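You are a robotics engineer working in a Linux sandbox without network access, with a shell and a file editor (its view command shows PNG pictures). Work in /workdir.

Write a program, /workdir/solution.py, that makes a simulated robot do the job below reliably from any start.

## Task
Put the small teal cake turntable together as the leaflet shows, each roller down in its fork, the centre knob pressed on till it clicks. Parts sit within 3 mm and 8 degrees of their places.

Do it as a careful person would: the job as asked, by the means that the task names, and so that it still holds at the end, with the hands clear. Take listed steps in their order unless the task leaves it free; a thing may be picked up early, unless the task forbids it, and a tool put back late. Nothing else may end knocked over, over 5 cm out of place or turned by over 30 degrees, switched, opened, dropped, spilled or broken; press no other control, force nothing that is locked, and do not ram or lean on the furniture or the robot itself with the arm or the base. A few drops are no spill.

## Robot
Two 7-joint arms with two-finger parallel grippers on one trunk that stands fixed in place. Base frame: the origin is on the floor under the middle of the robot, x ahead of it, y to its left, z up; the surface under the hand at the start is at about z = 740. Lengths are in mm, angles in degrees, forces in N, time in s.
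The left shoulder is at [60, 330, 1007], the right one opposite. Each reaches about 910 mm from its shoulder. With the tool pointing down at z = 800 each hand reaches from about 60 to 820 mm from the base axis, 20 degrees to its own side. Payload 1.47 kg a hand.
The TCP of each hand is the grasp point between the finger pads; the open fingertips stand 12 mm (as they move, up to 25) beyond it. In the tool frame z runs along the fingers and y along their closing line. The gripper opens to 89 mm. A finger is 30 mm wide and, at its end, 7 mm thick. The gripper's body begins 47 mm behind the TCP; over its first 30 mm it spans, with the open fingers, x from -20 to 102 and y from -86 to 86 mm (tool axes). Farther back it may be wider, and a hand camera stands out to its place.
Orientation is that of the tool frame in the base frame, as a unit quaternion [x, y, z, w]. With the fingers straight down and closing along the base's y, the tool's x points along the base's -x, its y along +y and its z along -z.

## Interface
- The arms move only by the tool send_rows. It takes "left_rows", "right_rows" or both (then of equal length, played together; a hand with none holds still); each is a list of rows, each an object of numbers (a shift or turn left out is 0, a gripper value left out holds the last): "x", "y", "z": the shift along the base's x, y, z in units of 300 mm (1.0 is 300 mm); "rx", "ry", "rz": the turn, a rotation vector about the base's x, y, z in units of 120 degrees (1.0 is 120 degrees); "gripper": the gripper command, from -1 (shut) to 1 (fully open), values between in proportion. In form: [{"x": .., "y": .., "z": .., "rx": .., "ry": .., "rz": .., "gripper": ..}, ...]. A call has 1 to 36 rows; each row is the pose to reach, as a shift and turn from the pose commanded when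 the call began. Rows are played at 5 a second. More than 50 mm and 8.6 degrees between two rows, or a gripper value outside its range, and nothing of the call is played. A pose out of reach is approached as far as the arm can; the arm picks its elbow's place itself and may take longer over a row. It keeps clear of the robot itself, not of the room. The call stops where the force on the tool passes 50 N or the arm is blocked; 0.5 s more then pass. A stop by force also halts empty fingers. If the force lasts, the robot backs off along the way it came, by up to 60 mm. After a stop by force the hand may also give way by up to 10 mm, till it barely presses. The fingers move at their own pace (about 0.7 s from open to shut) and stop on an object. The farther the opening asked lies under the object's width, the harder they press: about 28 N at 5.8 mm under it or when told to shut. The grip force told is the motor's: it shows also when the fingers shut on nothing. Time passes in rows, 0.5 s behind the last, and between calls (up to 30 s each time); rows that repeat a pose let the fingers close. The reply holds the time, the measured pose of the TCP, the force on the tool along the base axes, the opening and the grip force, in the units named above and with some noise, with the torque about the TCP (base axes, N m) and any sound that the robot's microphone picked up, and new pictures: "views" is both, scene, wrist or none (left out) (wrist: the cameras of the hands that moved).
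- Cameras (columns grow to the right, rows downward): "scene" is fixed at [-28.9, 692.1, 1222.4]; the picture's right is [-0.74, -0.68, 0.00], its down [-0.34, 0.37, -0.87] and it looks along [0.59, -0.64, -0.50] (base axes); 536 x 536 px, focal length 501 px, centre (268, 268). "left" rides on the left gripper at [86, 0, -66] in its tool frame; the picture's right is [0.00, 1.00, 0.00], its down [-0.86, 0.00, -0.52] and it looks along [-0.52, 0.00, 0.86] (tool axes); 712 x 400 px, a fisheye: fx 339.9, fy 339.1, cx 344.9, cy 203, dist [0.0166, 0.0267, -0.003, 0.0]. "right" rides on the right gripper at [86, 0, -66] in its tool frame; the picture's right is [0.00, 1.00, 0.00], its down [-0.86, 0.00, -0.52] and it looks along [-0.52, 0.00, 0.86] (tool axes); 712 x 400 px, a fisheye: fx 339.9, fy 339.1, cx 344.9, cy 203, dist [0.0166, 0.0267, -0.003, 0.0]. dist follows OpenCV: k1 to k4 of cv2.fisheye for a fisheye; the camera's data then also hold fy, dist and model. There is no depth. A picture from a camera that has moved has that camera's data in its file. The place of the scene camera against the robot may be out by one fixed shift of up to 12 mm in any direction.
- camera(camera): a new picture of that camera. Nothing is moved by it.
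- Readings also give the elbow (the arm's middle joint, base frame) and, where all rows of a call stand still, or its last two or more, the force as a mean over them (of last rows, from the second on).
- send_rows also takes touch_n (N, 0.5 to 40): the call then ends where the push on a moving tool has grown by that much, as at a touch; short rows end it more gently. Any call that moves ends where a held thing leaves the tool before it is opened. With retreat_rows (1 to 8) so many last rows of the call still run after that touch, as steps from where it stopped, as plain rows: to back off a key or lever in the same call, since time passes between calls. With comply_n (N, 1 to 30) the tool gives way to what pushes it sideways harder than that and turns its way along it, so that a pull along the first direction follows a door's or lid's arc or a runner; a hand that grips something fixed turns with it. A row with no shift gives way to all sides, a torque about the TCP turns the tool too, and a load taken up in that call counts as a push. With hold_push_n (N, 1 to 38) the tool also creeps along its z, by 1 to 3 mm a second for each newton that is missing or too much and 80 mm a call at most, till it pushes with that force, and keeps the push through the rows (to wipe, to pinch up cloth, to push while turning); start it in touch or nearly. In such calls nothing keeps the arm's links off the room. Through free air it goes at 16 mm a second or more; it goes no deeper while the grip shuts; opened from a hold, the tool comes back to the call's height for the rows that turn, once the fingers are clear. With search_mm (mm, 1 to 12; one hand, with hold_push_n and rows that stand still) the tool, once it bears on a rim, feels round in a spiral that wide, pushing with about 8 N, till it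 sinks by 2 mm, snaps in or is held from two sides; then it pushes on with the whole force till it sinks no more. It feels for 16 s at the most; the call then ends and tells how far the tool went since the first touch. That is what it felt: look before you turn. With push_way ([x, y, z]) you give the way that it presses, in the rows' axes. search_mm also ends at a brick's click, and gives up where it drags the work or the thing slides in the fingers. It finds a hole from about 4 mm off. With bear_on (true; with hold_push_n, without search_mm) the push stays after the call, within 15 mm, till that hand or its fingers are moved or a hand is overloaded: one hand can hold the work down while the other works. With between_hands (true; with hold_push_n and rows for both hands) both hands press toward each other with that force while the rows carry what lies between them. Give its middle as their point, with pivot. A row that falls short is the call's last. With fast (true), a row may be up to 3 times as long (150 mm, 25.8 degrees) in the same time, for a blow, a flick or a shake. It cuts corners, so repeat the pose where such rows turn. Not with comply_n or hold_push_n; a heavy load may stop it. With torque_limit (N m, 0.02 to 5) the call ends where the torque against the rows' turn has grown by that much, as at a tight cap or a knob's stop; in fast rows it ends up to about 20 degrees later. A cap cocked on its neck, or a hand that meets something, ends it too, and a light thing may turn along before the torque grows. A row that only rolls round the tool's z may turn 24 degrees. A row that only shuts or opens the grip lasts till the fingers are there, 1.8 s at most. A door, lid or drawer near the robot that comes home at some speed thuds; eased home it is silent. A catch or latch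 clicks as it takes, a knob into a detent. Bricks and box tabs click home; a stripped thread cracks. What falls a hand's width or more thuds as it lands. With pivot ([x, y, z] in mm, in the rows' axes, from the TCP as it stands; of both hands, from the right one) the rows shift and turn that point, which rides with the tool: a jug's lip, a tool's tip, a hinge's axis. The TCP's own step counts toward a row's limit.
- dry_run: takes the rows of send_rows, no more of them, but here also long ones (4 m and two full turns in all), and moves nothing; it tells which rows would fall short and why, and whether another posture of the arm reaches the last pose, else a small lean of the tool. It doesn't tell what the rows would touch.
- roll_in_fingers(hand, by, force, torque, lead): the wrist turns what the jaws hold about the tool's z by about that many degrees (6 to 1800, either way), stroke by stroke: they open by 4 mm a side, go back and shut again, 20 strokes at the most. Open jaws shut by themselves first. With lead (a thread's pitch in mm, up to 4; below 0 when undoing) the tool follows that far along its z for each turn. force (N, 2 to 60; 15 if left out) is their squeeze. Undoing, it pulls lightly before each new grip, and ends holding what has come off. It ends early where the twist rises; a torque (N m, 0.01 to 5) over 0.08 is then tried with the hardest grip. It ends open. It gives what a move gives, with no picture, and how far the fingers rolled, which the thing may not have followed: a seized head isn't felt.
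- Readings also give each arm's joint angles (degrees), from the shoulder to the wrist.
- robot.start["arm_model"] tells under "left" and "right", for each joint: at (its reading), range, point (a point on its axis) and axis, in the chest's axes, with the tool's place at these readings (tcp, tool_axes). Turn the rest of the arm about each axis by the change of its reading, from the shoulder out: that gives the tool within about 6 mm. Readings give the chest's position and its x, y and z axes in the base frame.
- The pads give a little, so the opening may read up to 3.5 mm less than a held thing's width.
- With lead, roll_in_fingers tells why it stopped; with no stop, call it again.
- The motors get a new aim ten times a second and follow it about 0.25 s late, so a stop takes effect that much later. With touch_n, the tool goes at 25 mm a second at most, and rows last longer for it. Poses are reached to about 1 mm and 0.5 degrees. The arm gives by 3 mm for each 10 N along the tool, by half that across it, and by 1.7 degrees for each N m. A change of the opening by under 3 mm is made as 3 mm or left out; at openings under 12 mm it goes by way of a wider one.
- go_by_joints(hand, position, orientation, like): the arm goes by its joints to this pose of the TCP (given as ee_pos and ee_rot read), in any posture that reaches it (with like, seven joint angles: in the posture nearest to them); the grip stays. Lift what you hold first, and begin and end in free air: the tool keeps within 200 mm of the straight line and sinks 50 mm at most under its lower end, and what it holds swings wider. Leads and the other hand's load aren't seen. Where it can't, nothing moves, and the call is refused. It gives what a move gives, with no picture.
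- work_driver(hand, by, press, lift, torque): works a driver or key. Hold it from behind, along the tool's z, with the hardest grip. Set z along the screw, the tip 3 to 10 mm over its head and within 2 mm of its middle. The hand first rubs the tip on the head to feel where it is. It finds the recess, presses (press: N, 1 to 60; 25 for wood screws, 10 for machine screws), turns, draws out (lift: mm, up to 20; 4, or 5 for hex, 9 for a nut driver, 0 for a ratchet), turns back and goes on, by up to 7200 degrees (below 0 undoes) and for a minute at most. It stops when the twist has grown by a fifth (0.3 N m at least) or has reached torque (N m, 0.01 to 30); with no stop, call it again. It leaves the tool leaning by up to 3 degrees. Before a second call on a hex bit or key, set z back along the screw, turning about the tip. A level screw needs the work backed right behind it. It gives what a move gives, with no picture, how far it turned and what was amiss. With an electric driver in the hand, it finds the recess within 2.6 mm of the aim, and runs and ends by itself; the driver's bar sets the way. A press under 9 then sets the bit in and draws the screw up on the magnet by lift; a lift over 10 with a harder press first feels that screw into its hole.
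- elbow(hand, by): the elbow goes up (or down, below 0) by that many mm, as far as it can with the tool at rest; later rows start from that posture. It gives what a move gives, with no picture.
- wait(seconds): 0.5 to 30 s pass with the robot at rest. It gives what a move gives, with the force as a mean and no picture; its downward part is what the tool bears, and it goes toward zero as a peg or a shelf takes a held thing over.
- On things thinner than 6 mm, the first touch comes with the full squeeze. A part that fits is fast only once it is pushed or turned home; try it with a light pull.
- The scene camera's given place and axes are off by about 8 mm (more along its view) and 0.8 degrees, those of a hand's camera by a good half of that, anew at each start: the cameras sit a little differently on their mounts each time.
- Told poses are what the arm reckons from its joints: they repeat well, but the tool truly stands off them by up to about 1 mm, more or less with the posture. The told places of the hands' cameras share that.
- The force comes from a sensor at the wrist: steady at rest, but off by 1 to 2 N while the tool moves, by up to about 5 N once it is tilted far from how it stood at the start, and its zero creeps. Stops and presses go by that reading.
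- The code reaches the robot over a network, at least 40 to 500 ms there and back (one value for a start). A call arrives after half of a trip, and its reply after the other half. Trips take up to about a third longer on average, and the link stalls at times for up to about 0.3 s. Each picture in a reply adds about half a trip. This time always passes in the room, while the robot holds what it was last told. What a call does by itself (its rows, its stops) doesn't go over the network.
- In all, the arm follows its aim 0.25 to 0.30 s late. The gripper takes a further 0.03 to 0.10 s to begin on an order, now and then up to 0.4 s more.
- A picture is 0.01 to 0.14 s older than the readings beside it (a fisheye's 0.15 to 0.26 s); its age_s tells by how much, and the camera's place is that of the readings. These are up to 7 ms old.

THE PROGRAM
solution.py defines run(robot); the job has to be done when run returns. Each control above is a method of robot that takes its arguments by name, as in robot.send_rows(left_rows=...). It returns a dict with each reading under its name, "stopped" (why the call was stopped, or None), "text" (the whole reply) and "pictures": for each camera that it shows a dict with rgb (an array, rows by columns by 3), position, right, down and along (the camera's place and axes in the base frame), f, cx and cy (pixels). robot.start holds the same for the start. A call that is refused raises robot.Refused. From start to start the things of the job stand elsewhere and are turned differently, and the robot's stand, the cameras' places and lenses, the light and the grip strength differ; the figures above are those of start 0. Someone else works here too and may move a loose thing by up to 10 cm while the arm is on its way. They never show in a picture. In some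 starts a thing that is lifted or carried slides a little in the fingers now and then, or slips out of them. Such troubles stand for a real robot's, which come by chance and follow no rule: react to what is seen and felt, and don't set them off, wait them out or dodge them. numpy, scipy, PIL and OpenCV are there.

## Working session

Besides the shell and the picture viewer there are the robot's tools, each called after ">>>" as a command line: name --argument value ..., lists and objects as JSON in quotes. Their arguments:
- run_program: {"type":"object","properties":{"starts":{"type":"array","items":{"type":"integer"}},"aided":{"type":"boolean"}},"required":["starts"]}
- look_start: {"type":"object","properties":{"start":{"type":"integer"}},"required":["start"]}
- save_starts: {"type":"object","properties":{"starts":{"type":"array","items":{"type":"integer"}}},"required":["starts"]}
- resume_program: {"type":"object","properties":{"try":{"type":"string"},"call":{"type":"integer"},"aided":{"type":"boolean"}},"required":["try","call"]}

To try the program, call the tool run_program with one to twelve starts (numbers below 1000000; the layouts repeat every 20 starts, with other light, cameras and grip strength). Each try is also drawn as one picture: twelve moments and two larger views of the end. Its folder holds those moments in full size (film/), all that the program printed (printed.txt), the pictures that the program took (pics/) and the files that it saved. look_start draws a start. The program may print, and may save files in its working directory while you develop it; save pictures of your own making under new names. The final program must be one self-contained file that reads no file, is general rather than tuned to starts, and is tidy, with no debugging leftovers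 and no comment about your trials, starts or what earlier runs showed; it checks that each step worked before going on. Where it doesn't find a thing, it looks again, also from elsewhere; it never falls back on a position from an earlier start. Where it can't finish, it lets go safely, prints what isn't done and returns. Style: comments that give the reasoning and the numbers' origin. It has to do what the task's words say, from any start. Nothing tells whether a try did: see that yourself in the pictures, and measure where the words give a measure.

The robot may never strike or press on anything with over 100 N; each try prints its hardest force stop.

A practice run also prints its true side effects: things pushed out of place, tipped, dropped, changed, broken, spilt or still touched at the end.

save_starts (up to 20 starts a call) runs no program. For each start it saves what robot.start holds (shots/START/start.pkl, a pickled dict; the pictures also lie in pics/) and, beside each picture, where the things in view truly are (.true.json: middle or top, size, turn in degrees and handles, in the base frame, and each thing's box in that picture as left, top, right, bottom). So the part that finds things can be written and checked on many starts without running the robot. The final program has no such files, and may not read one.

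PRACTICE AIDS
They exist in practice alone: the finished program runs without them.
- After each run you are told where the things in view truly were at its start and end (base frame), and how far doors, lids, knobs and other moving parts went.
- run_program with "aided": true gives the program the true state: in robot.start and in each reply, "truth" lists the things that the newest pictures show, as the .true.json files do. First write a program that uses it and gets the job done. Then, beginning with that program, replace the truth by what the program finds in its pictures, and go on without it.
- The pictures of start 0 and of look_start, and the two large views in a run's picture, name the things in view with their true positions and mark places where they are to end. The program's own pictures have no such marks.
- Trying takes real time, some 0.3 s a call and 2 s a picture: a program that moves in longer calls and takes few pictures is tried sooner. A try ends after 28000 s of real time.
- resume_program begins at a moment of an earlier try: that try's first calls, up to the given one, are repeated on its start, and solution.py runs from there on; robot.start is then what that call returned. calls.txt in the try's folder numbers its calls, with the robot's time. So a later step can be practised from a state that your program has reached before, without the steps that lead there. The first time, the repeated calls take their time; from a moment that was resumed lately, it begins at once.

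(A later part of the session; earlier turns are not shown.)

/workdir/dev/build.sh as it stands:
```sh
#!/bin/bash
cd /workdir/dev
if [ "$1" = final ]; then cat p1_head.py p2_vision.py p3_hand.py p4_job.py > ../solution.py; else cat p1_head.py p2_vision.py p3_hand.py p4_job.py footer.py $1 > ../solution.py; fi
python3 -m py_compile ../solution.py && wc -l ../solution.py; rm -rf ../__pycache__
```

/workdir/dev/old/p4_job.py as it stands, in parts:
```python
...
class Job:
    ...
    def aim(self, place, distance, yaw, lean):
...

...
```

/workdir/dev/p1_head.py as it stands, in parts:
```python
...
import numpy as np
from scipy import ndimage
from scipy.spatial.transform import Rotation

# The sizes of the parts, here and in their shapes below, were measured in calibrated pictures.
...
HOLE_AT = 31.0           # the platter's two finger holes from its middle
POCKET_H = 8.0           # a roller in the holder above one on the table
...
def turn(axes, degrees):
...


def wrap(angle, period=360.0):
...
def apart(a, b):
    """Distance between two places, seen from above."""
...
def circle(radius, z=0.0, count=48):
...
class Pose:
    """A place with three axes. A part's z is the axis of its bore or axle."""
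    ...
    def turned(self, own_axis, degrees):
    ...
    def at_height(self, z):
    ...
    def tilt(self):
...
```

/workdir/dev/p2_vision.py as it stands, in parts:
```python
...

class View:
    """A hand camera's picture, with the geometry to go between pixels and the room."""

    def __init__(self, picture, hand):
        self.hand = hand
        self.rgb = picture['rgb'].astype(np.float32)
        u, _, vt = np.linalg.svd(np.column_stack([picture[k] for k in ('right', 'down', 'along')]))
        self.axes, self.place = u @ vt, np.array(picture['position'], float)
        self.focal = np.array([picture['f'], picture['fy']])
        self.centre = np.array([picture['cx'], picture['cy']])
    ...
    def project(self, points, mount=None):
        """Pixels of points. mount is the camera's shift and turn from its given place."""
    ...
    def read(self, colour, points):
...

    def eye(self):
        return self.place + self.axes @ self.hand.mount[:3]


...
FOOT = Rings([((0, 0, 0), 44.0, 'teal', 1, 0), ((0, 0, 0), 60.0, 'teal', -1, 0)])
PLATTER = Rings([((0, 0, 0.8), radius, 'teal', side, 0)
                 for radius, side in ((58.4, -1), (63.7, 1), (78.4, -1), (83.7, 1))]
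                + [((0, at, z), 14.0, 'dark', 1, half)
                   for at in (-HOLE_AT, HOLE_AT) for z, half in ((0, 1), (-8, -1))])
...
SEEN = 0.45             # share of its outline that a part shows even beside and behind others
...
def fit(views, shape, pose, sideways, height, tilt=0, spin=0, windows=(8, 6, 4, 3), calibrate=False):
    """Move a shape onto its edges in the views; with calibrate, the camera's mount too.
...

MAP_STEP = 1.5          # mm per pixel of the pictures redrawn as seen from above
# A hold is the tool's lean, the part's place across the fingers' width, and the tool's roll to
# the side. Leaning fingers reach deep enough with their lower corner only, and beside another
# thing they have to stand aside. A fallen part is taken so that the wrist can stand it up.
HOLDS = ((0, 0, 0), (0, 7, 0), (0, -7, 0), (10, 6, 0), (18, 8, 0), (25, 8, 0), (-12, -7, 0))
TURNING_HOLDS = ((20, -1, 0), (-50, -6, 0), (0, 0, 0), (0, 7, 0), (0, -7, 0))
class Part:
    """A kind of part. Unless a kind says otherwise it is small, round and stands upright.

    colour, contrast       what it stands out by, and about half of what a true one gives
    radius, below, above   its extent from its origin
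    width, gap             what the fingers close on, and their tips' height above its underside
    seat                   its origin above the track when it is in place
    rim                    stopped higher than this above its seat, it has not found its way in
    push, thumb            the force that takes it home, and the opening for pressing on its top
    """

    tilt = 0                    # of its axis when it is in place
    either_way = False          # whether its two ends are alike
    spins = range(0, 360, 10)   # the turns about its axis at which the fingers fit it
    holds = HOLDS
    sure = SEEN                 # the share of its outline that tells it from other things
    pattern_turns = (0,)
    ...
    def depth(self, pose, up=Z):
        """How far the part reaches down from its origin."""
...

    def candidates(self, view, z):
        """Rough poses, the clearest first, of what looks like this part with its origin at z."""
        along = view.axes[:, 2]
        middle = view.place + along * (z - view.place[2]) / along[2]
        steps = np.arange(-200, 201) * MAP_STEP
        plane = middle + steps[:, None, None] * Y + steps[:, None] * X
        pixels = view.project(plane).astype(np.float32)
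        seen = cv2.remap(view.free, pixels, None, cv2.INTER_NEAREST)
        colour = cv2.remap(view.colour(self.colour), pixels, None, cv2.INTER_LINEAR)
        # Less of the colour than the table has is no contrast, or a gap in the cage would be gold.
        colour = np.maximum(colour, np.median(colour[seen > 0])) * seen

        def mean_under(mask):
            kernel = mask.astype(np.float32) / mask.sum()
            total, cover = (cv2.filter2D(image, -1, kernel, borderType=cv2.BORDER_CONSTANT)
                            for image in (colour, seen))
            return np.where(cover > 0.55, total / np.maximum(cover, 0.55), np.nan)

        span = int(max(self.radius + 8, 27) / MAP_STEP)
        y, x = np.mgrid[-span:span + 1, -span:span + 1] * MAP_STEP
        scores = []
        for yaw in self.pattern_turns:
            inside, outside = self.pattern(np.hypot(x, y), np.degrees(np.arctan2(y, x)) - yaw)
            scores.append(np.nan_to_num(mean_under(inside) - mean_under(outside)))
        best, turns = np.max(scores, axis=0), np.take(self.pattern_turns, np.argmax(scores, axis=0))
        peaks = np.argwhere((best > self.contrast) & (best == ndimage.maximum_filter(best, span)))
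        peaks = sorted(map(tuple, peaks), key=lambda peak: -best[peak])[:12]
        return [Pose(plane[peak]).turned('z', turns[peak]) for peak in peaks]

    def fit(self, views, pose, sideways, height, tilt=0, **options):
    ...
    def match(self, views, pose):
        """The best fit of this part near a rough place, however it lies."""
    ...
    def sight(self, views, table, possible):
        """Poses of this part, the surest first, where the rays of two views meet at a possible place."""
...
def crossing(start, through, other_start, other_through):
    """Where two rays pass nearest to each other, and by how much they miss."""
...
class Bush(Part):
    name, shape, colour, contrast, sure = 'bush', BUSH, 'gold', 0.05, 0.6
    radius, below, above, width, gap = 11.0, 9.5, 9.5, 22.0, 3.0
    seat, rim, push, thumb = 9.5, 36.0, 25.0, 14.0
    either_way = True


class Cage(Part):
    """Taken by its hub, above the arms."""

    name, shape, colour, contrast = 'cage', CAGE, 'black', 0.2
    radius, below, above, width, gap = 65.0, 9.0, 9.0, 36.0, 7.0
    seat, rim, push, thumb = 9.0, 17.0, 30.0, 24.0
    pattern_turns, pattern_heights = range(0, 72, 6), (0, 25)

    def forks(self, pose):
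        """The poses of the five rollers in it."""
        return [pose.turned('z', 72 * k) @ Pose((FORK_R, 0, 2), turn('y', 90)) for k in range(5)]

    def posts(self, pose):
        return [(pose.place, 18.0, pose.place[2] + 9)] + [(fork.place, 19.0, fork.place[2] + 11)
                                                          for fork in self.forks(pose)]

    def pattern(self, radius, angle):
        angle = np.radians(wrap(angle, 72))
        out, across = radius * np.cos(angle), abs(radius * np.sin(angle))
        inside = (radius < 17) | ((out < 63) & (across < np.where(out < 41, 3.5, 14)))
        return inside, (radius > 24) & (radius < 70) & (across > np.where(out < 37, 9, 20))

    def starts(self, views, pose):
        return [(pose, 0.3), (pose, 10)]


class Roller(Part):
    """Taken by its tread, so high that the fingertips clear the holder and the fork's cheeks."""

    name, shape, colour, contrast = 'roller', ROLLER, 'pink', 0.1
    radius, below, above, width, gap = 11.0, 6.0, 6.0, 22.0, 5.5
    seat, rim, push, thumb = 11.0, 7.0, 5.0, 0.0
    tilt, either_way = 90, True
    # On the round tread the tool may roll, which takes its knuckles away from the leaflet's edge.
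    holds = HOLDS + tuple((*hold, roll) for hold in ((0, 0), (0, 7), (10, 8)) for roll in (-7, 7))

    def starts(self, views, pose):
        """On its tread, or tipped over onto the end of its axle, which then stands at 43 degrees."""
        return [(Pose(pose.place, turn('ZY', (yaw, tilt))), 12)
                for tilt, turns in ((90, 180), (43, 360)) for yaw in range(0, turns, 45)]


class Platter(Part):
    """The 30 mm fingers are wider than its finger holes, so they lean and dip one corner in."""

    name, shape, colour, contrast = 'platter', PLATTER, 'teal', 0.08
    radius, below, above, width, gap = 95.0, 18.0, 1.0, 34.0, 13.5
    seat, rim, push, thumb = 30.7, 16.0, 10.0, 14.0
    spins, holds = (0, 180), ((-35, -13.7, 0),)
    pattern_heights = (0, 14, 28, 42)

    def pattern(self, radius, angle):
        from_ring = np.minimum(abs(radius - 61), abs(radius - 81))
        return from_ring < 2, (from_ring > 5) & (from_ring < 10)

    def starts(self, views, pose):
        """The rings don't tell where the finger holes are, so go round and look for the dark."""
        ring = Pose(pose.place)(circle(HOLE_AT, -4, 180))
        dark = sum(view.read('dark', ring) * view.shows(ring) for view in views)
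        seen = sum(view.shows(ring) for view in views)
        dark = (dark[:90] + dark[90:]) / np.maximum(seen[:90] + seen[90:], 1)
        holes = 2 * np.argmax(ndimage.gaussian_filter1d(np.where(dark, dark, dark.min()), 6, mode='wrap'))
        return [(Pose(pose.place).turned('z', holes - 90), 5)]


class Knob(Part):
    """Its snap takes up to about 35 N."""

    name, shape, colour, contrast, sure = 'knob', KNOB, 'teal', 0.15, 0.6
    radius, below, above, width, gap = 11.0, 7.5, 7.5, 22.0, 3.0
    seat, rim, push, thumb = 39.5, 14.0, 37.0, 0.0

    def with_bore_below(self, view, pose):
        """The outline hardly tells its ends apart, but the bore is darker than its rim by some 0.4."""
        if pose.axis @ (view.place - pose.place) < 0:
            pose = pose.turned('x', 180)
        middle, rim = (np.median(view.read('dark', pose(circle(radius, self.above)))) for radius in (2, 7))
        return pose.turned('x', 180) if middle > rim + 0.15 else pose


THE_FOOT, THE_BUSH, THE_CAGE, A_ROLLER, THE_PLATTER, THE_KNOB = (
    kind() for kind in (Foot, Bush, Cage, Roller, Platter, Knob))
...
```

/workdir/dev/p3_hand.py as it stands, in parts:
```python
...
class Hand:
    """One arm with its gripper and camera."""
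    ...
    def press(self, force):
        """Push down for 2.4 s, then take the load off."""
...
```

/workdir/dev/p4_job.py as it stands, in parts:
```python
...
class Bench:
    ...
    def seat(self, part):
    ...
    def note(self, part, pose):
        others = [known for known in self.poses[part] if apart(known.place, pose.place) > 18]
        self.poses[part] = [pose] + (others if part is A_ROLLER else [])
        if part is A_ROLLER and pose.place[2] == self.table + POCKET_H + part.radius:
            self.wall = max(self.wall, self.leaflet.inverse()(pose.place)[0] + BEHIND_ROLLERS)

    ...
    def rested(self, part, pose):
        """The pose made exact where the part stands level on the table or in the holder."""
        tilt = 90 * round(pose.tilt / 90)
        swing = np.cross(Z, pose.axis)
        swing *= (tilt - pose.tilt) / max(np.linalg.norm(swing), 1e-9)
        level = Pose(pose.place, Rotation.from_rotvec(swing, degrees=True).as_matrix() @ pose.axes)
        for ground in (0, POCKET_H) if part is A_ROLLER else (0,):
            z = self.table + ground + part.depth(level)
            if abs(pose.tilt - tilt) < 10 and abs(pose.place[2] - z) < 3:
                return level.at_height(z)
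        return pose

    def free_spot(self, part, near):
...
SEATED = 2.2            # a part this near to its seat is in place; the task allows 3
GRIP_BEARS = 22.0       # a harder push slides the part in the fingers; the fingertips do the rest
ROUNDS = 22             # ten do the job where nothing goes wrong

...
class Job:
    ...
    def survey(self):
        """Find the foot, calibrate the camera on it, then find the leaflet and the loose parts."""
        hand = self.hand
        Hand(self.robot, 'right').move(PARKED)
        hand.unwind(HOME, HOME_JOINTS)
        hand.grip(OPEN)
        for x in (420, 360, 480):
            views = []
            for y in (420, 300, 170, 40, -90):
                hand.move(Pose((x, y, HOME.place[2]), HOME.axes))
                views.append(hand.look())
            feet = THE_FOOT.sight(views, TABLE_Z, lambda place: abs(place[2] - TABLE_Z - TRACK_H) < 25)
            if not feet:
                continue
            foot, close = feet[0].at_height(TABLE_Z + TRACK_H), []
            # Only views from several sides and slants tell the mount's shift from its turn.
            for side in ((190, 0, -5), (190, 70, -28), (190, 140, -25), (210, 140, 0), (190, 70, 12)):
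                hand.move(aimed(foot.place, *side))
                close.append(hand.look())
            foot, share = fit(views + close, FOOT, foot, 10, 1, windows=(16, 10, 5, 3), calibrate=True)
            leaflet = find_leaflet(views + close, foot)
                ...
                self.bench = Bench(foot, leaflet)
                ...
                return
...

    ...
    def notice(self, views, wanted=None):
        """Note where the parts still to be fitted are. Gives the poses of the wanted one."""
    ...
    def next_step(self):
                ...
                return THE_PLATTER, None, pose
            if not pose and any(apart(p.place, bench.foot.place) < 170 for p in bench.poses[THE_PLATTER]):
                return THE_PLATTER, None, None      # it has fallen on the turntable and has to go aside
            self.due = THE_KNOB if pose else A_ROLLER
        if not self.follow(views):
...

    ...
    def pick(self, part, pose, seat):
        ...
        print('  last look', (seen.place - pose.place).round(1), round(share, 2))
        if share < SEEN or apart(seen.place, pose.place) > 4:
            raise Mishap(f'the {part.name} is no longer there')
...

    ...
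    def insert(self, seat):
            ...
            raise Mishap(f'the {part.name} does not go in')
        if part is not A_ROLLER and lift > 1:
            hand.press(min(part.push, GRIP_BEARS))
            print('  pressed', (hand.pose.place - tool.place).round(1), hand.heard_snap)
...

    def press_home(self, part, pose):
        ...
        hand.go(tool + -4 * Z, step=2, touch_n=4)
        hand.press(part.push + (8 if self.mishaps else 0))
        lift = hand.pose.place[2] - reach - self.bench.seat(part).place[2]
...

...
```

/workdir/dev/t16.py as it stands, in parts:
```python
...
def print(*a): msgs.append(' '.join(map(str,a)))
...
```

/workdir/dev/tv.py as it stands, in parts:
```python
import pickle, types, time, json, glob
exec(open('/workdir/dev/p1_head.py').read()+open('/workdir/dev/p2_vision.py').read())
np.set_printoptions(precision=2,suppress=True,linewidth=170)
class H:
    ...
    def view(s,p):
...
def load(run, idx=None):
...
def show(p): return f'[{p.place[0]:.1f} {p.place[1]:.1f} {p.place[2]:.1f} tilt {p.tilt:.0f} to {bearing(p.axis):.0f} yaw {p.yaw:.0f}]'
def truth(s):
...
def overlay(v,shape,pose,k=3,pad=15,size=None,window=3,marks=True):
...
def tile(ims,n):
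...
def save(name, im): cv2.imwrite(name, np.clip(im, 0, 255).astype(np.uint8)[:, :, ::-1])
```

```bash
cd /workdir/dev && sed -n '483,493p' ../runs/023_start16/log.txt | cut -c1-200; cat > t18.py <<'E'
from tv import *
V=load('023_start3',[17,18,19]); p=Pose((388.2,267.0,751.3),turn('ZY',(79,90)))
ims=[]
for v in V:
    im=cv2.resize(cv2.getRectSubPix(v.rgb,(70,70),tuple(map(float,v.project(p.place)))),None,fx=4,fy=4,interpolation=cv2.INTER_CUBIC); c0=v.project(p.place)
    im=np.clip(im,0,255).astype(np.uint8).copy()
    q=p if p.axis@(v.place-p.place)>0 else p.turned('x',180)
    for r in (2,7):
        for u in v.project(q(circle(r,7.5,12))): cv2.circle(im,tuple(((u-c0+35)*4).round().astype(int)),1,(255,0,0),-1)
    print([round(float(np.median(v.read('dark',q(circle(r,7.5))))),2) for r in (2,7)])
    ims.append(im)
for z in (0,90): print(show(THE_KNOB.match(V[:2],p)[0]), [ (show(a),round(b,2)) for a,b in [THE_KNOB.fit(V,p.turned('x',2*z),3,3,5)]])
V=load('023_start16',range(10)); h=V[0].hand
for sp in (1,0.3,0.01):
    h.mount=np.zeros(6)
    foot,share=fit(V,FOOT,Pose((446,112,760.3)),10,sp,windows=(16,10,5,3),calibrate=True)
    print(sp,h.mount,show(foot),round(share,2),[round(THE_FOOT.fit([v],foot,.1,.1)[1],2) for v in V])
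    print('   each',[ (THE_FOOT.fit([v],foot,3,.01)[0].place-foot.place)[:2].round(1).tolist() for v in V])
    K=load('023_start16',[14,15,16]); K[0].hand.mount=h.mount; print('   knob',show(THE_KNOB.match(K,Pose((378,-63,748)))[0]))
    K=load('023_start16',[10,11]); K[0].hand.mount=h.mount; print('   bush',show(THE_BUSH.match(K,Pose((565,169,749)))[0]))
ims2=[overlay(v,FOOT,foot,k=1,size=(280,280)) for v in V[5:]]
save('/tmp/a.png',tile(ims+ims[:2]+ims2,5))
E
python3 t18.py
```

```text
##   gripped 34.0 [-0.6  0.   1.2]
788.5 l n2  at [485.  328.7 806.1] yaw 162 lean -35 f [ 0.  -0.4 -2.6] w 34.0 j [31, 5, -26, 146, 119, 10, -128] 
792.5 l n18  at [447.4 116.1 856.3] yaw 52 lean -35 f [-0.2 -0.5  0.8] w 26.4 j [31, 15, -18, 121, 39, 67, -137] stopped in row 16 (left hand): the held thing left the tool; the commanded pose is now 
## Trying again, as stopped in row 16 (left hand): the held thing left the tool; the commanded pose is now the measured one.
795.4 l n0 {'seconds': 2} at [447.5 116.2 856.3] yaw 52 lean -35 f [-0.5 -0.3  1. ] w 26.4 j [31, 15, -18, 121, 39, 67, -137] 
798.1 l n9  at [444.7  84.1 896.3] yaw 85 lean -0 f [-0.2 -0.6  0.2] w 26.4 j [45, 3, -13, 126, 1, 51, -63] 
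799.6 l n1  at [444.6  84.2 896.2] yaw 85 lean -0 f [ 0.  -0.5  0.2] w 88.8 j [45, 3, -13, 126, 1, 51, -63] 
    view 89
804.3 l n10  at [466.6  92.  896. ] yaw 135 lean -0 f [-0.2 -0.3  0.3] w 88.8 j [44, 5, -14, 123, 2, 52, -16] 
    view 90
##   on spindle? platter [ 1.2 -0.3 -0.9] 69 0.05
[-1.28, -1.5]
[-1.34, -1.53]
[-1.37, -1.5]
[388.2 267.1 751.8 tilt 87 to 79 yaw 79] [('[388.2 267.2 751.7 tilt 88 to 80 yaw 80]', np.float64(0.98))]
[388.2 267.1 751.8 tilt 87 to 79 yaw 79] [('[388.1 266.0 751.3 tilt 93 to -100 yaw -100]', np.float64(0.96))]
1 [-1.3  -2.06  2.94  0.32  0.01 -0.57] [446.2 112.1 758.7 tilt 0 to 0 yaw 0] 0.74 [np.float64(0.99), np.float64(1.0), np.float64(1.0), np.float64(1.0), np.float64(0.98), np.float64(1.0), np.float64(1.0), np.float64(1.0), np.float64(0.91), np.float64(0.91)]
   each [[0.1, -0.2], [0.0, -0.2], [0.1, -0.1], [0.0, 0.2], [-0.0, 0.0], [-0.1, -0.0], [-0.2, 0.3], [-0.2, -0.3], [0.3, 0.3], [0.6, -0.2]]
   knob [378.0 -63.8 749.3 tilt 0 to 169 yaw -0]
   bush [565.1 169.5 747.0 tilt 0 to -35 yaw -0]
0.3 [-1.27 -1.72  2.38  0.35  0.01 -0.57] [446.2 112.1 759.3 tilt 0 to 0 yaw 0] 0.77 [np.float64(0.99), np.float64(1.0), np.float64(1.0), np.float64(1.0), np.float64(0.98), np.float64(1.0), np.float64(1.0), np.float64(1.0), np.float64(0.91), np.float64(0.9)]
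   each [[0.1, -0.2], [0.0, -0.2], [0.1, -0.1], [0.0, 0.2], [-0.0, -0.0], [-0.1, -0.0], [-0.2, 0.4], [-0.3, -0.2], [0.4, 0.1], [0.6, -0.4]]
   knob [378.0 -63.7 749.8 tilt 0 to 172 yaw -0]
   bush [565.0 169.5 747.5 tilt 0 to -30 yaw -0]
0.01 [-1.24 -1.21  1.5   0.39  0.01 -0.57] [446.1 112.1 760.3 tilt 0 to 0 yaw 0] 0.67 [np.float64(0.99), np.float64(1.0), np.float64(1.0), np.float64(1.0), np.float64(0.98), np.float64(1.0), np.float64(0.99), np.float64(1.0), np.float64(0.91), np.float64(0.82)]
   each [[0.1, -0.2], [0.0, -0.2], [0.1, -0.0], [0.0, 0.2], [0.0, -0.0], [-0.1, -0.0], [-0.0, 0.7], [-0.5, -0.1], [0.5, -0.0], [0.4, -0.8]]
   knob [378.0 -63.7 750.5 tilt 0 to 169 yaw -0]
   bush [565.0 169.6 748.3 tilt 0 to -29 yaw -0]
```

View /tmp/a.png

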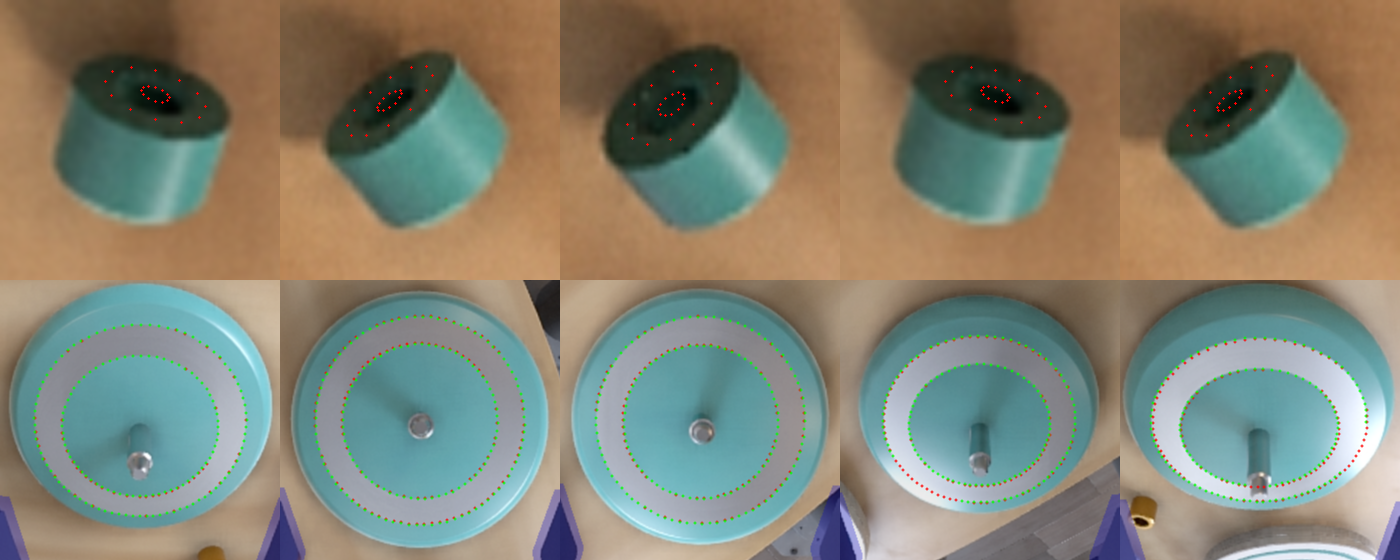

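```bash
cd /workdir/dev && python3 - <<'E'
def sub(f,a,b,n=1):
    s=open(f).read(); assert s.count(a)>=1,(f,a); assert n!=1 or s.count(a)==1,(f,a,s.count(a)); open(f,'w').write(s.replace(a,b))
f='p2_vision.py'
sub(f,'''        """The outline hardly tells its ends apart, but the bore is darker than its rim by some 0.4."""''','''        """The outline hardly tells its ends apart, but the bore is darker than its rim by 0.2 or more."""''')
sub(f,'''        middle, rim = (np.median(view.read('dark', pose(circle(radius, self.above)))) for radius in (2, 7))
        return pose.turned('x', 180) if middle > rim + 0.15 else pose
''','''        middle, rim = (view.read('dark', pose(circle(radius, self.above))) for radius in (2.5, 7.5))
        return pose.turned('x', 180) if np.percentile(middle, 80) > np.median(rim) + 0.09 else pose
''')
sub(f,'''    def eye(self):
''','''    def from_above(self, colour, z):
        """The picture redrawn on the level z: its points, their colour, and which are in sight."""
        along = self.axes[:, 2]
        middle = self.place + along * (z - self.place[2]) / along[2]
        steps = np.arange(-200, 201) * MAP_STEP
        plane = middle + steps[:, None, None] * Y + steps[:, None] * X
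        pixels = self.project(plane).astype(np.float32)
        return (plane, cv2.remap(self.colour(colour), pixels, None, cv2.INTER_LINEAR),
                cv2.remap(self.free, pixels, None, cv2.INTER_NEAREST))

    def eye(self):
''')
sub(f,'''        along = view.axes[:, 2]
        middle = view.place + along * (z - view.place[2]) / along[2]
        steps = np.arange(-200, 201) * MAP_STEP
        plane = middle + steps[:, None, None] * Y + steps[:, None] * X
        pixels = view.project(plane).astype(np.float32)
        seen = cv2.remap(view.free, pixels, None, cv2.INTER_NEAREST)
        colour = cv2.remap(view.colour(self.colour), pixels, None, cv2.INTER_LINEAR)
''','''        plane, colour, seen = view.from_above(self.colour, z)
''')
sub(f,"MAP_STEP = 1.5          # mm per pixel of the pictures redrawn as seen from above\n","")
sub(f,"class View:\n","MAP_STEP = 1.5          # mm per pixel of the pictures redrawn as seen from above\n\n\nclass View:\n")
sub(f,'''    pattern_heights = (0, 14, 28, 42)

    def pattern(self, radius, angle):
        from_ring = np.minimum(abs(radius - 61), abs(radius - 81))
        return from_ring < 2, (from_ring > 5) & (from_ring < 10)
''','''
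    def candidates(self, view, z):
        """Each thin teal line that is one of its rings tells its place and tilt."""
        plane, colour, seen = view.from_above(self.colour, z)
        thin = cv2.morphologyEx(colour, cv2.MORPH_TOPHAT, np.ones((9, 9))) * seen > self.contrast
        lines, _ = ndimage.label(thin & (colour > 0))
        eye, poses = view.eye(), []

        def pose_at(state):
            return Pose(state[:3], turn('xy', state[3:]))

        def misses(state, points, radius):
            pose, rays = pose_at(state), points - eye
            hits = eye + rays * ((pose.place - eye) @ pose.axis / (rays @ pose.axis))[:, None]
            return np.linalg.norm(hits - pose.place, axis=1) - radius

        for line in np.flatnonzero(np.bincount(lines.ravel()) > 350)[1:]:    # about half a ring
            points = plane[lines == line][::7]
            for radius in (61, 81):
                ring = least_squares(misses, [*points.mean(axis=0), 0, 0], args=(points, radius),
                                     loss='soft_l1', max_nfev=30)
                if np.median(abs(ring.fun)) < 2.5 and -20 < ring.x[2] - z < 70:
                    poses.append(pose_at(ring.x))
        return poses
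''')
sub(f,"ring = Pose(pose.place)(circle(HOLE_AT, -4, 180))","ring = pose(circle(HOLE_AT, -4, 180))")
sub(f,"return [(Pose(pose.place).turned('z', holes - 90), 5)]","return [(pose.turned('z', holes - 90), 5)]")
sub('p1_head.py',"from scipy import ndimage\n","from scipy import ndimage\nfrom scipy.optimize import least_squares\n")
E
cat > t19.py <<'E'
from tv import *
import sys
ok=lambda p: 740<p[2]<825
for idx in ([89,90],[91,92],[93,94],[95,96],[97,98]):
    V=load('023_start16',idx); t=time.time()
    print(idx,[[show(p) for p in THE_PLATTER.candidates(v,758)] for v in V]); print('   ',[show(p) for p in THE_PLATTER.sight(V,740,ok)],round(time.time()-t,1))
for s in range(20):
    V=load(f"{'018' if s<10 else '019'}_start{s}",range(5)); T=[t for t in truth(s) if t['name']=='small platter'][0]; t=time.time()
    F=THE_PLATTER.sight(V,740,ok)
    print(s,[((p.place-T['centre']-(0,0,9)).round(1).tolist(),round(p.tilt),round(wrap(p.yaw-T['yaw'],90))) for p in F],round(time.time()-t,1),end='; ')
for run,ii,poses in (('022_start0',(24,25,28,29,32,33),[((484.5,5.4,747.5),0,0)]*2+[((547.5,9.7,751),65,90)]*2+[((546.2,14.5,747.5),0,180)]*2),('023_start3',(17,18,19),[((388.2,267,751.3),79,90)]*3)):
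    for i,(c,y,t) in zip(ii,poses):
        v=load(run,[i])[0]; p=Pose(c,turn('ZY',(y,t))); q=p if p.axis@(v.place-p.place)>0 else p.turned('x',180)
        m,r=(v.read('dark',q(circle(x,7.5))) for x in (2.5,7.5)); print(i,round(float(np.percentile(m,80)-np.median(r)),2),THE_KNOB.with_bore_below(v,p).axis@p.axis>0,end='; ')
E
python3 t19.py
```

```text
[89, 90] [['[452.2 199.9 785.0 tilt 17 to 94 yaw -0]', '[452.0 201.5 783.4 tilt 17 to 95 yaw -0]'], ['[452.3 196.7 788.3 tilt 17 to 96 yaw -1]']]
    [] 0.4
[91, 92] [['[471.9 156.4 827.9 tilt 17 to 97 yaw -1]', '[451.8 197.5 787.0 tilt 17 to 96 yaw -1]'], ['[448.3 151.1 824.5 tilt 17 to 94 yaw -0]', '[451.8 202.5 782.7 tilt 17 to 94 yaw -0]', '[452.5 201.3 783.6 tilt 17 to 94 yaw -0]']]
    [] 0.3
[93, 94] [['[452.4 200.7 783.7 tilt 17 to 94 yaw -0]', '[452.0 200.3 784.2 tilt 17 to 94 yaw -0]'], ['[451.2 197.8 787.1 tilt 17 to 97 yaw -1]', '[451.4 197.0 788.4 tilt 17 to 95 yaw -0]']]
    ['[451.7 199.1 784.7 tilt 17 to 95 yaw 65]'] 0.3
[95, 96] [['[466.8 195.3 796.3 tilt 17 to 101 yaw -1]', '[400.5 234.1 740.4 tilt 17 to 101 yaw -1]'], []]
    [] 0.2
[97, 98] [[], []]
    [] 0.1
0 [([0.0, -5.3, 4.9], 1, -1)] 0.3; 1 [([-4.5, -3.3, -3.3], 0, 0)] 0.4; 2 [([-1.3, -5.5, -3.5], 1, 0)] 0.3; 3 [([-0.7, -4.6, -5.0], 0, 0)] 0.4; 4 [([0.7, 2.0, 10.5], 0, 0)] 0.3; 5 [([-0.7, -4.1, 1.4], 1, 0)] 0.4; 6 [([-2.7, -4.4, -3.6], 1, 0)] 0.4; 7 [([4.3, -2.5, -5.4], 0, 0)] 0.3; 8 [([7.1, -1.0, 4.9], 1, 0)] 0.5; 9 [([-5.8, -2.7, 2.4], 1, -1)] 0.4; 10 [([-3.8, 1.8, 5.5], 1, 0)] 0.4; 11 [([0.9, -3.0, -3.5], 1, 0)] 0.4; 12 [([0.8, 5.8, -7.5], 1, -1)] 0.4; 13 [([-2.1, -0.8, -1.5], 0, 0)] 0.4; 14 [([1.7, 3.2, 0.6], 0, 0)] 0.3; 15 [([1.0, -6.6, 3.4], 0, 0)] 0.4; 16 [([1.5, 2.1, 3.2], 0, 0)] 0.3; 17 [([-0.2, 1.6, -11.7], 1, 1)] 0.3; 18 [([-4.3, -2.6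, -4.3], 1, 0)] 0.3; 19 [([5.9, -3.1, -2.0], 0, 0)] 0.3; 24 0.0 True; 25 0.0 True; 28 0.42 True; 29 0.02 True; 32 0.63 True; 33 0.64 True; 17 0.32 True; 18 0.29 True; 19 0.19 True; 
```

```bash
cd /workdir/dev && cat > t20.py <<'E'
from tv import *
ims=[]
for idx in ([89,90],[91,92],[93,94]):
    V=load('023_start16',idx); a,b=[THE_PLATTER.candidates(v,758)[-1] for v in V]
    place,miss=crossing(V[0].eye(),a.place,V[1].eye(),b.place); print(place,miss)
    p,sh=THE_PLATTER.match(V,Pose(place,a.axes)); print(show(p),sh)
    ims+=[overlay(v,PLATTER,p,k=1,size=(420,380)) for v in V]
save('/tmp/a.png',tile(ims,3))
E
python3 t20.py
```

```text
[451.68 197.96 786.68] 0.41918822888044716
[451.6 199.8 784.2 tilt 17 to 95 yaw 65] 0.3979848866498741
[452.08 196.87 787.38] 0.3734284617581488
[451.6 199.6 784.1 tilt 17 to 95 yaw 65] 0.4076923076923077
[451.18 197.56 787.25] 0.5685382362457756
[451.7 199.1 784.7 tilt 17 to 95 yaw 65] 0.4783599088838269
```

View /tmp/a.png

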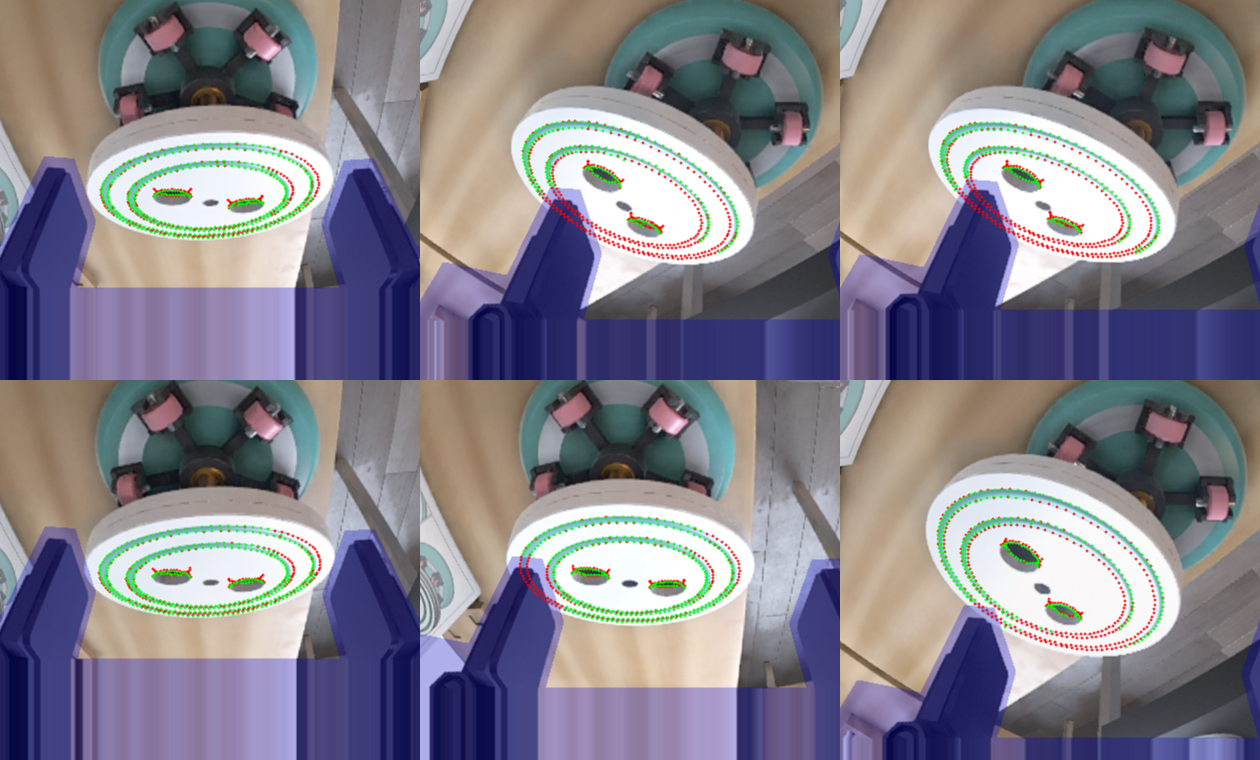

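```bash
cd /workdir/dev && python3 - <<'E'
def sub(f,a,b,n=1):
    s=open(f).read(); assert s.count(a)>=1,(f,a); assert n!=1 or s.count(a)==1,(f,a,s.count(a)); open(f,'w').write(s.replace(a,b))
f='p2_vision.py'
sub(f,"name, shape, colour, contrast = 'platter', PLATTER, 'teal', 0.08","name, shape, colour, contrast, sure = 'platter', PLATTER, 'teal', 0.06, 0.3")
sub(f,"    push, thumb            the force that takes it home, and the opening for pressing on its top","    push, thumb            the push that the grip bears, and the opening for pressing on its top")
sub(f,"seat, rim, push, thumb = 9.5, 36.0, 25.0, 14.0","seat, rim, push, thumb = 9.5, 36.0, 22.0, 14.0")
sub(f,"seat, rim, push, thumb = 9.0, 17.0, 30.0, 24.0","seat, rim, push, thumb = 9.0, 17.0, 22.0, 24.0")
sub(f,"seat, rim, push, thumb = 11.0, 7.0, 5.0, 0.0","seat, rim, push, thumb = 11.0, 7.0, 0.0, 0.0")
sub(f,"seat, rim, push, thumb = 39.5, 14.0, 37.0, 0.0","seat, rim, push, thumb = 39.5, 14.0, 0.0, 0.0")
sub(f,'''    """Its snap takes up to about 35 N."""''','''    """Its snap takes more than the grip bears, so it is set on the spindle and then pressed from above."""''')
f='p4_job.py'
sub(f,"GRIP_BEARS = 22.0       # a harder push slides the part in the fingers; the fingertips do the rest\n","FIRM = (37.0, 45.0)     # push fits take up to about 35 N; the arm stops itself at 50\n")
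sub(f,"        if part is not A_ROLLER and lift > 1:\n            hand.press(min(part.push, GRIP_BEARS))","        if part.push and lift > 1:\n            hand.press(part.push)")
sub(f,"hand.press(part.push + (8 if self.mishaps else 0))","hand.press(FIRM[self.mishaps > 0])")
sub(f,"foot, 10, 1, windows=(16, 10, 5, 3), calibrate=True)","foot, 10, 0.3, windows=(16, 10, 5, 3), calibrate=True)")
sub(f,"if share < SEEN or apart(seen.place, pose.place) > 4:","if share < part.sure or apart(seen.place, pose.place) > 5:")
sub(f,'''        for ground in (0, POCKET_H) if part is A_ROLLER else (0,):
            z = self.table + ground + part.depth(level)
            if abs(pose.tilt - tilt) < 10 and abs(pose.place[2] - z) < 3:
                return level.at_height(z)
        return pose
''','''        z = self.table + part.depth(level)
        if part is A_ROLLER and pose.place[2] > z + POCKET_H / 2:
            z += POCKET_H
        # Two views tell a small part's height to about 4 mm only; a large one may lean by a little.
        slack = 10 if part.radius < 50 else 2.5
        return level.at_height(z) if abs(pose.tilt - tilt) < slack and abs(pose.place[2] - z) < 4.5 else pose
''')
sub(f,"if part is A_ROLLER and pose.place[2] == self.table + POCKET_H + part.radius:","if part is A_ROLLER and math.isclose(pose.place[2], self.table + POCKET_H + part.radius):")
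sub(f,'''            if not pose and any(apart(p.place, bench.foot.place) < 170 for p in bench.poses[THE_PLATTER]):
                return THE_PLATTER, None, None      # it has fallen on the turntable and has to go aside
''','''            if not pose:
                self.notice(views)
                if all(apart(p.place, bench.foot.place) < 170 for p in bench.poses[THE_PLATTER]):
                    return THE_PLATTER, None, None      # it has fallen on the turntable and has to go aside
''')
sub(f,"ROUNDS = 22 ","ROUNDS = 34 ")
E
cat > ex22.py <<'E'

# ---- experiment: forced drops in mid-carry
_insert, _send, _armed, _rng = Job.insert, Hand.send, [], []
DROPS = {THE_BUSH: [(15, 80), (0, 50)], THE_CAGE: [(60, 120), (15, 70)], A_ROLLER: [(0, 50), (-25, 25)], THE_PLATTER: [(90, 150), (10, 80)], THE_KNOB: [(20, 100)]}
def insert(job, seat):
    if not _rng: _rng.append(np.random.default_rng(int(abs(job.bench.foot.place[0]) * 1000)))
    if DROPS[job.part]:
        _armed[:] = [job, seat.place, _rng[0].uniform(*DROPS[job.part].pop(0))]
    try: return _insert(job, seat)
    finally: _armed.clear()
def send(hand, rows, **o):
    if _armed and 'x' in rows[0] and not o:
        job, place, dist = _armed
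        at = [hand.aim.place + 300 * np.array([r['x'], r['y'], r['z']]) for r in rows]
        ks = [k for k, p in enumerate(at) if apart(p, place) < max(dist, 0) + 12]
        if ks:
            _armed.clear(); k = ks[0]
            rows = [dict(r) for r in (rows + rows[-1:] * 3)[:k + 3]]
            for r in rows[max(0, k - 1):]: r['gripper'] = (job.part.width + 12) / 44.5 - 1
            _send(hand, rows); _send(hand, [{'gripper': (job.part.width - 7) / 44.5 - 1}])
            return f'FORCED DROP of {job.part.name} at {dist:.0f}'
    return _send(hand, rows, **o)
Job.insert, Hand.send = insert, send
E
./build.sh ex22.py
```

```text
1403 ../solution.py
```

>>> run_program --starts '[5,17]'

```text
start 5: the program ran to its end; ended at 1299 s after 850 calls; force stops 0; side effects: none; picture: runs/024_start5/film.png
truly, at the start (base frame, mm): turntable foot middle [443.0, 152.0, 771.0], turned -90.0 degrees; bronze bush middle [293.0, -45.0, 749.0], turned -16.0 degrees; roller cage middle [421.0, -102.0, 749.0], turned 56.0 degrees; turntable roller middle [548.0, 473.0, 759.0], turned -85.0 degrees; turntable roller middle [553.0, 419.0, 759.0], turned -85.0 degrees; turntable roller middle [557.0, 365.0, 759.0], turned -85.0 degrees; turntable roller middle [608.0, 451.0, 759.0], turned -85.0 degrees; turntable roller middle [613.0, 397.0, 759.0], turned -85.0 degrees; small platter middle [393.0, 382.0, 749.0], turned -172.0 degrees; centre knob middle [311.0, 140.0, 747.0], turned -154.0 degrees; turntable leaflet middle [619.0, 75.0, 883.0], turned -90.0 degrees; roller holder middle [582.0, 422.0, 746.0], turned -85.0 degrees; cocoa tin middle [282.0, 630.0, 804.0], turned -90.0 degrees; choc spread jar middle [522.0, 680.0, 796.0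], turned -90.0 degrees; silicone seal middle [445.0, -279.0, 784.0], turned -90.0 degrees; nozzle holder middle [445.0, -315.0, 762.0], turned -90.0 degrees
truly, at the end (base frame, mm): turntable foot middle [444.0, 152.0, 771.0], turned -90.0 degrees; roller cage middle [444.0, 154.0, 769.0], turned 103.0 degrees; turntable roller middle [432.0, 204.0, 771.0], turned -168.0 degrees; small platter middle [443.0, 153.0, 782.0], turned 89.0 degrees; centre knob middle [444.0, 152.0, 800.0], turned 6.0 degrees; roller holder middle [582.0, 423.0, 746.0], turned -85.0 degrees; cocoa tin middle [282.0, 630.0, 804.0], turned -90.0 degrees; finger grip middle [315.0, -480.0, 753.0], turned -90.0 degrees; star nozzle middle [445.0, -349.0, 774.0], turned -90.0 degrees; nozzle ring middle [335.0, -360.0, 751.0], turned -90.0 degrees; syringe stand middle [440.0, -480.0, 772.0], turned -90.0 degrees; silicone seal middle [445.0, -279.0, 784.0], turned -90.0 degrees; nozzle holder middle [445.0, -315.0, 762.0], turned -90.0 degrees; choc spread jar middle [522.0, 680.0, 796.0], turned -90.0 degrees; syringe leaflet middle [619.0, -480.0, 883.0], turned -90.0 degrees; turntable leaflet middle [619.0, 66.0, 883.0], turned -89.0 degrees
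Trying again, as FORCED DROP of bush at 71.
Trying again, as FORCED DROP of bush at 5.
Trying again, as FORCED DROP of cage at 92.
Trying again, as FORCED DROP of cage at 36.
Trying again, as FORCED DROP of roller at 46.
Trying again, as FORCED DROP of roller at 8.
Trying again, as the fingers met something beside the roller.
Trying again, as FORCED DROP of platter at 109.
Trying again, as FORCED DROP of platter at 19.
Trying again, as FORCED DROP of knob at 80.
knob stuck 1272
The turntable is together.

start 17: the program ran to its end; ended at 1300 s after 828 calls; force stops 0; side effects: none; picture: runs/024_start17/film.png
truly, at the start (base frame, mm): turntable foot middle [492.0, 97.0, 771.0], turned -85.0 degrees; bronze bush middle [416.0, -143.0, 749.0], turned -99.0 degrees; roller cage middle [542.0, -119.0, 749.0], turned -25.0 degrees; turntable roller middle [667.0, 389.0, 759.0], turned -91.0 degrees; turntable roller middle [666.0, 335.0, 759.0], turned -91.0 degrees; turntable roller middle [665.0, 281.0, 759.0], turned -91.0 degrees; turntable roller middle [725.0, 362.0, 759.0], turned -91.0 degrees; turntable roller middle [724.0, 308.0, 759.0], turned -91.0 degrees; small platter middle [518.0, 326.0, 749.0], turned -90.0 degrees; centre knob middle [373.0, 163.0, 747.0], turned -90.0 degrees; turntable leaflet middle [719.0, 25.0, 883.0], turned -90.0 degrees; silicone seal middle [545.0, -329.0, 784.0], turned -90.0 degrees; cocoa tin middle [382.0, 580.0, 804.0], turned -90.0 degrees; nozzle holder middle [545.0, -365.0, 762.0], turned -90.0 degrees; star nozzle middle [545.0, -399.0, 774.0], turned -90.0 degrees; nozzle ring middle [435.0, -410.0, 751.0], turned -90.0 degrees
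truly, at the end (base frame, mm): turntable foot middle [492.0, 97.0, 771.0], turned -85.0 degrees; roller cage middle [495.0, 97.0, 769.0], turned -6.0 degrees; small platter middle [492.0, 98.0, 782.0], turned 90.0 degrees; centre knob middle [492.0, 97.0, 800.0], turned -102.0 degrees; cocoa tin middle [382.0, 580.0, 804.0], turned -90.0 degrees; nozzle ring middle [435.0, -410.0, 751.0], turned -90.0 degrees; finger grip middle [415.0, -530.0, 753.0], turned -90.0 degrees; star nozzle middle [545.0, -399.0, 774.0], turned -90.0 degrees; roller holder middle [695.0, 336.0, 746.0], turned -91.0 degrees; silicone seal middle [545.0, -329.0, 784.0], turned -90.0 degrees; nozzle holder middle [545.0, -365.0, 762.0], turned -90.0 degrees; syringe stand middle [540.0, -530.0, 772.0], turned -90.0 degrees; syringe leaflet middle [719.0, -530.0, 883.0], turned -90.0 degrees
Trying again, as FORCED DROP of bush at 20.
Trying again, as FORCED DROP of bush at 3.
Trying again, as FORCED DROP of cage at 92.
Trying again, as FORCED DROP of cage at 30.
Trying again, as the cage is nowhere to be seen.
Trying again, as FORCED DROP of roller at 33.
Trying again, as FORCED DROP of roller at -5.
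Trying again, as the fingers met something beside the roller.
Trying again, as FORCED DROP of platter at 148.
Trying again, as FORCED DROP of platter at 65.
Trying again, as FORCED DROP of knob at 27.
knob stuck 1273
The turntable is together.
```

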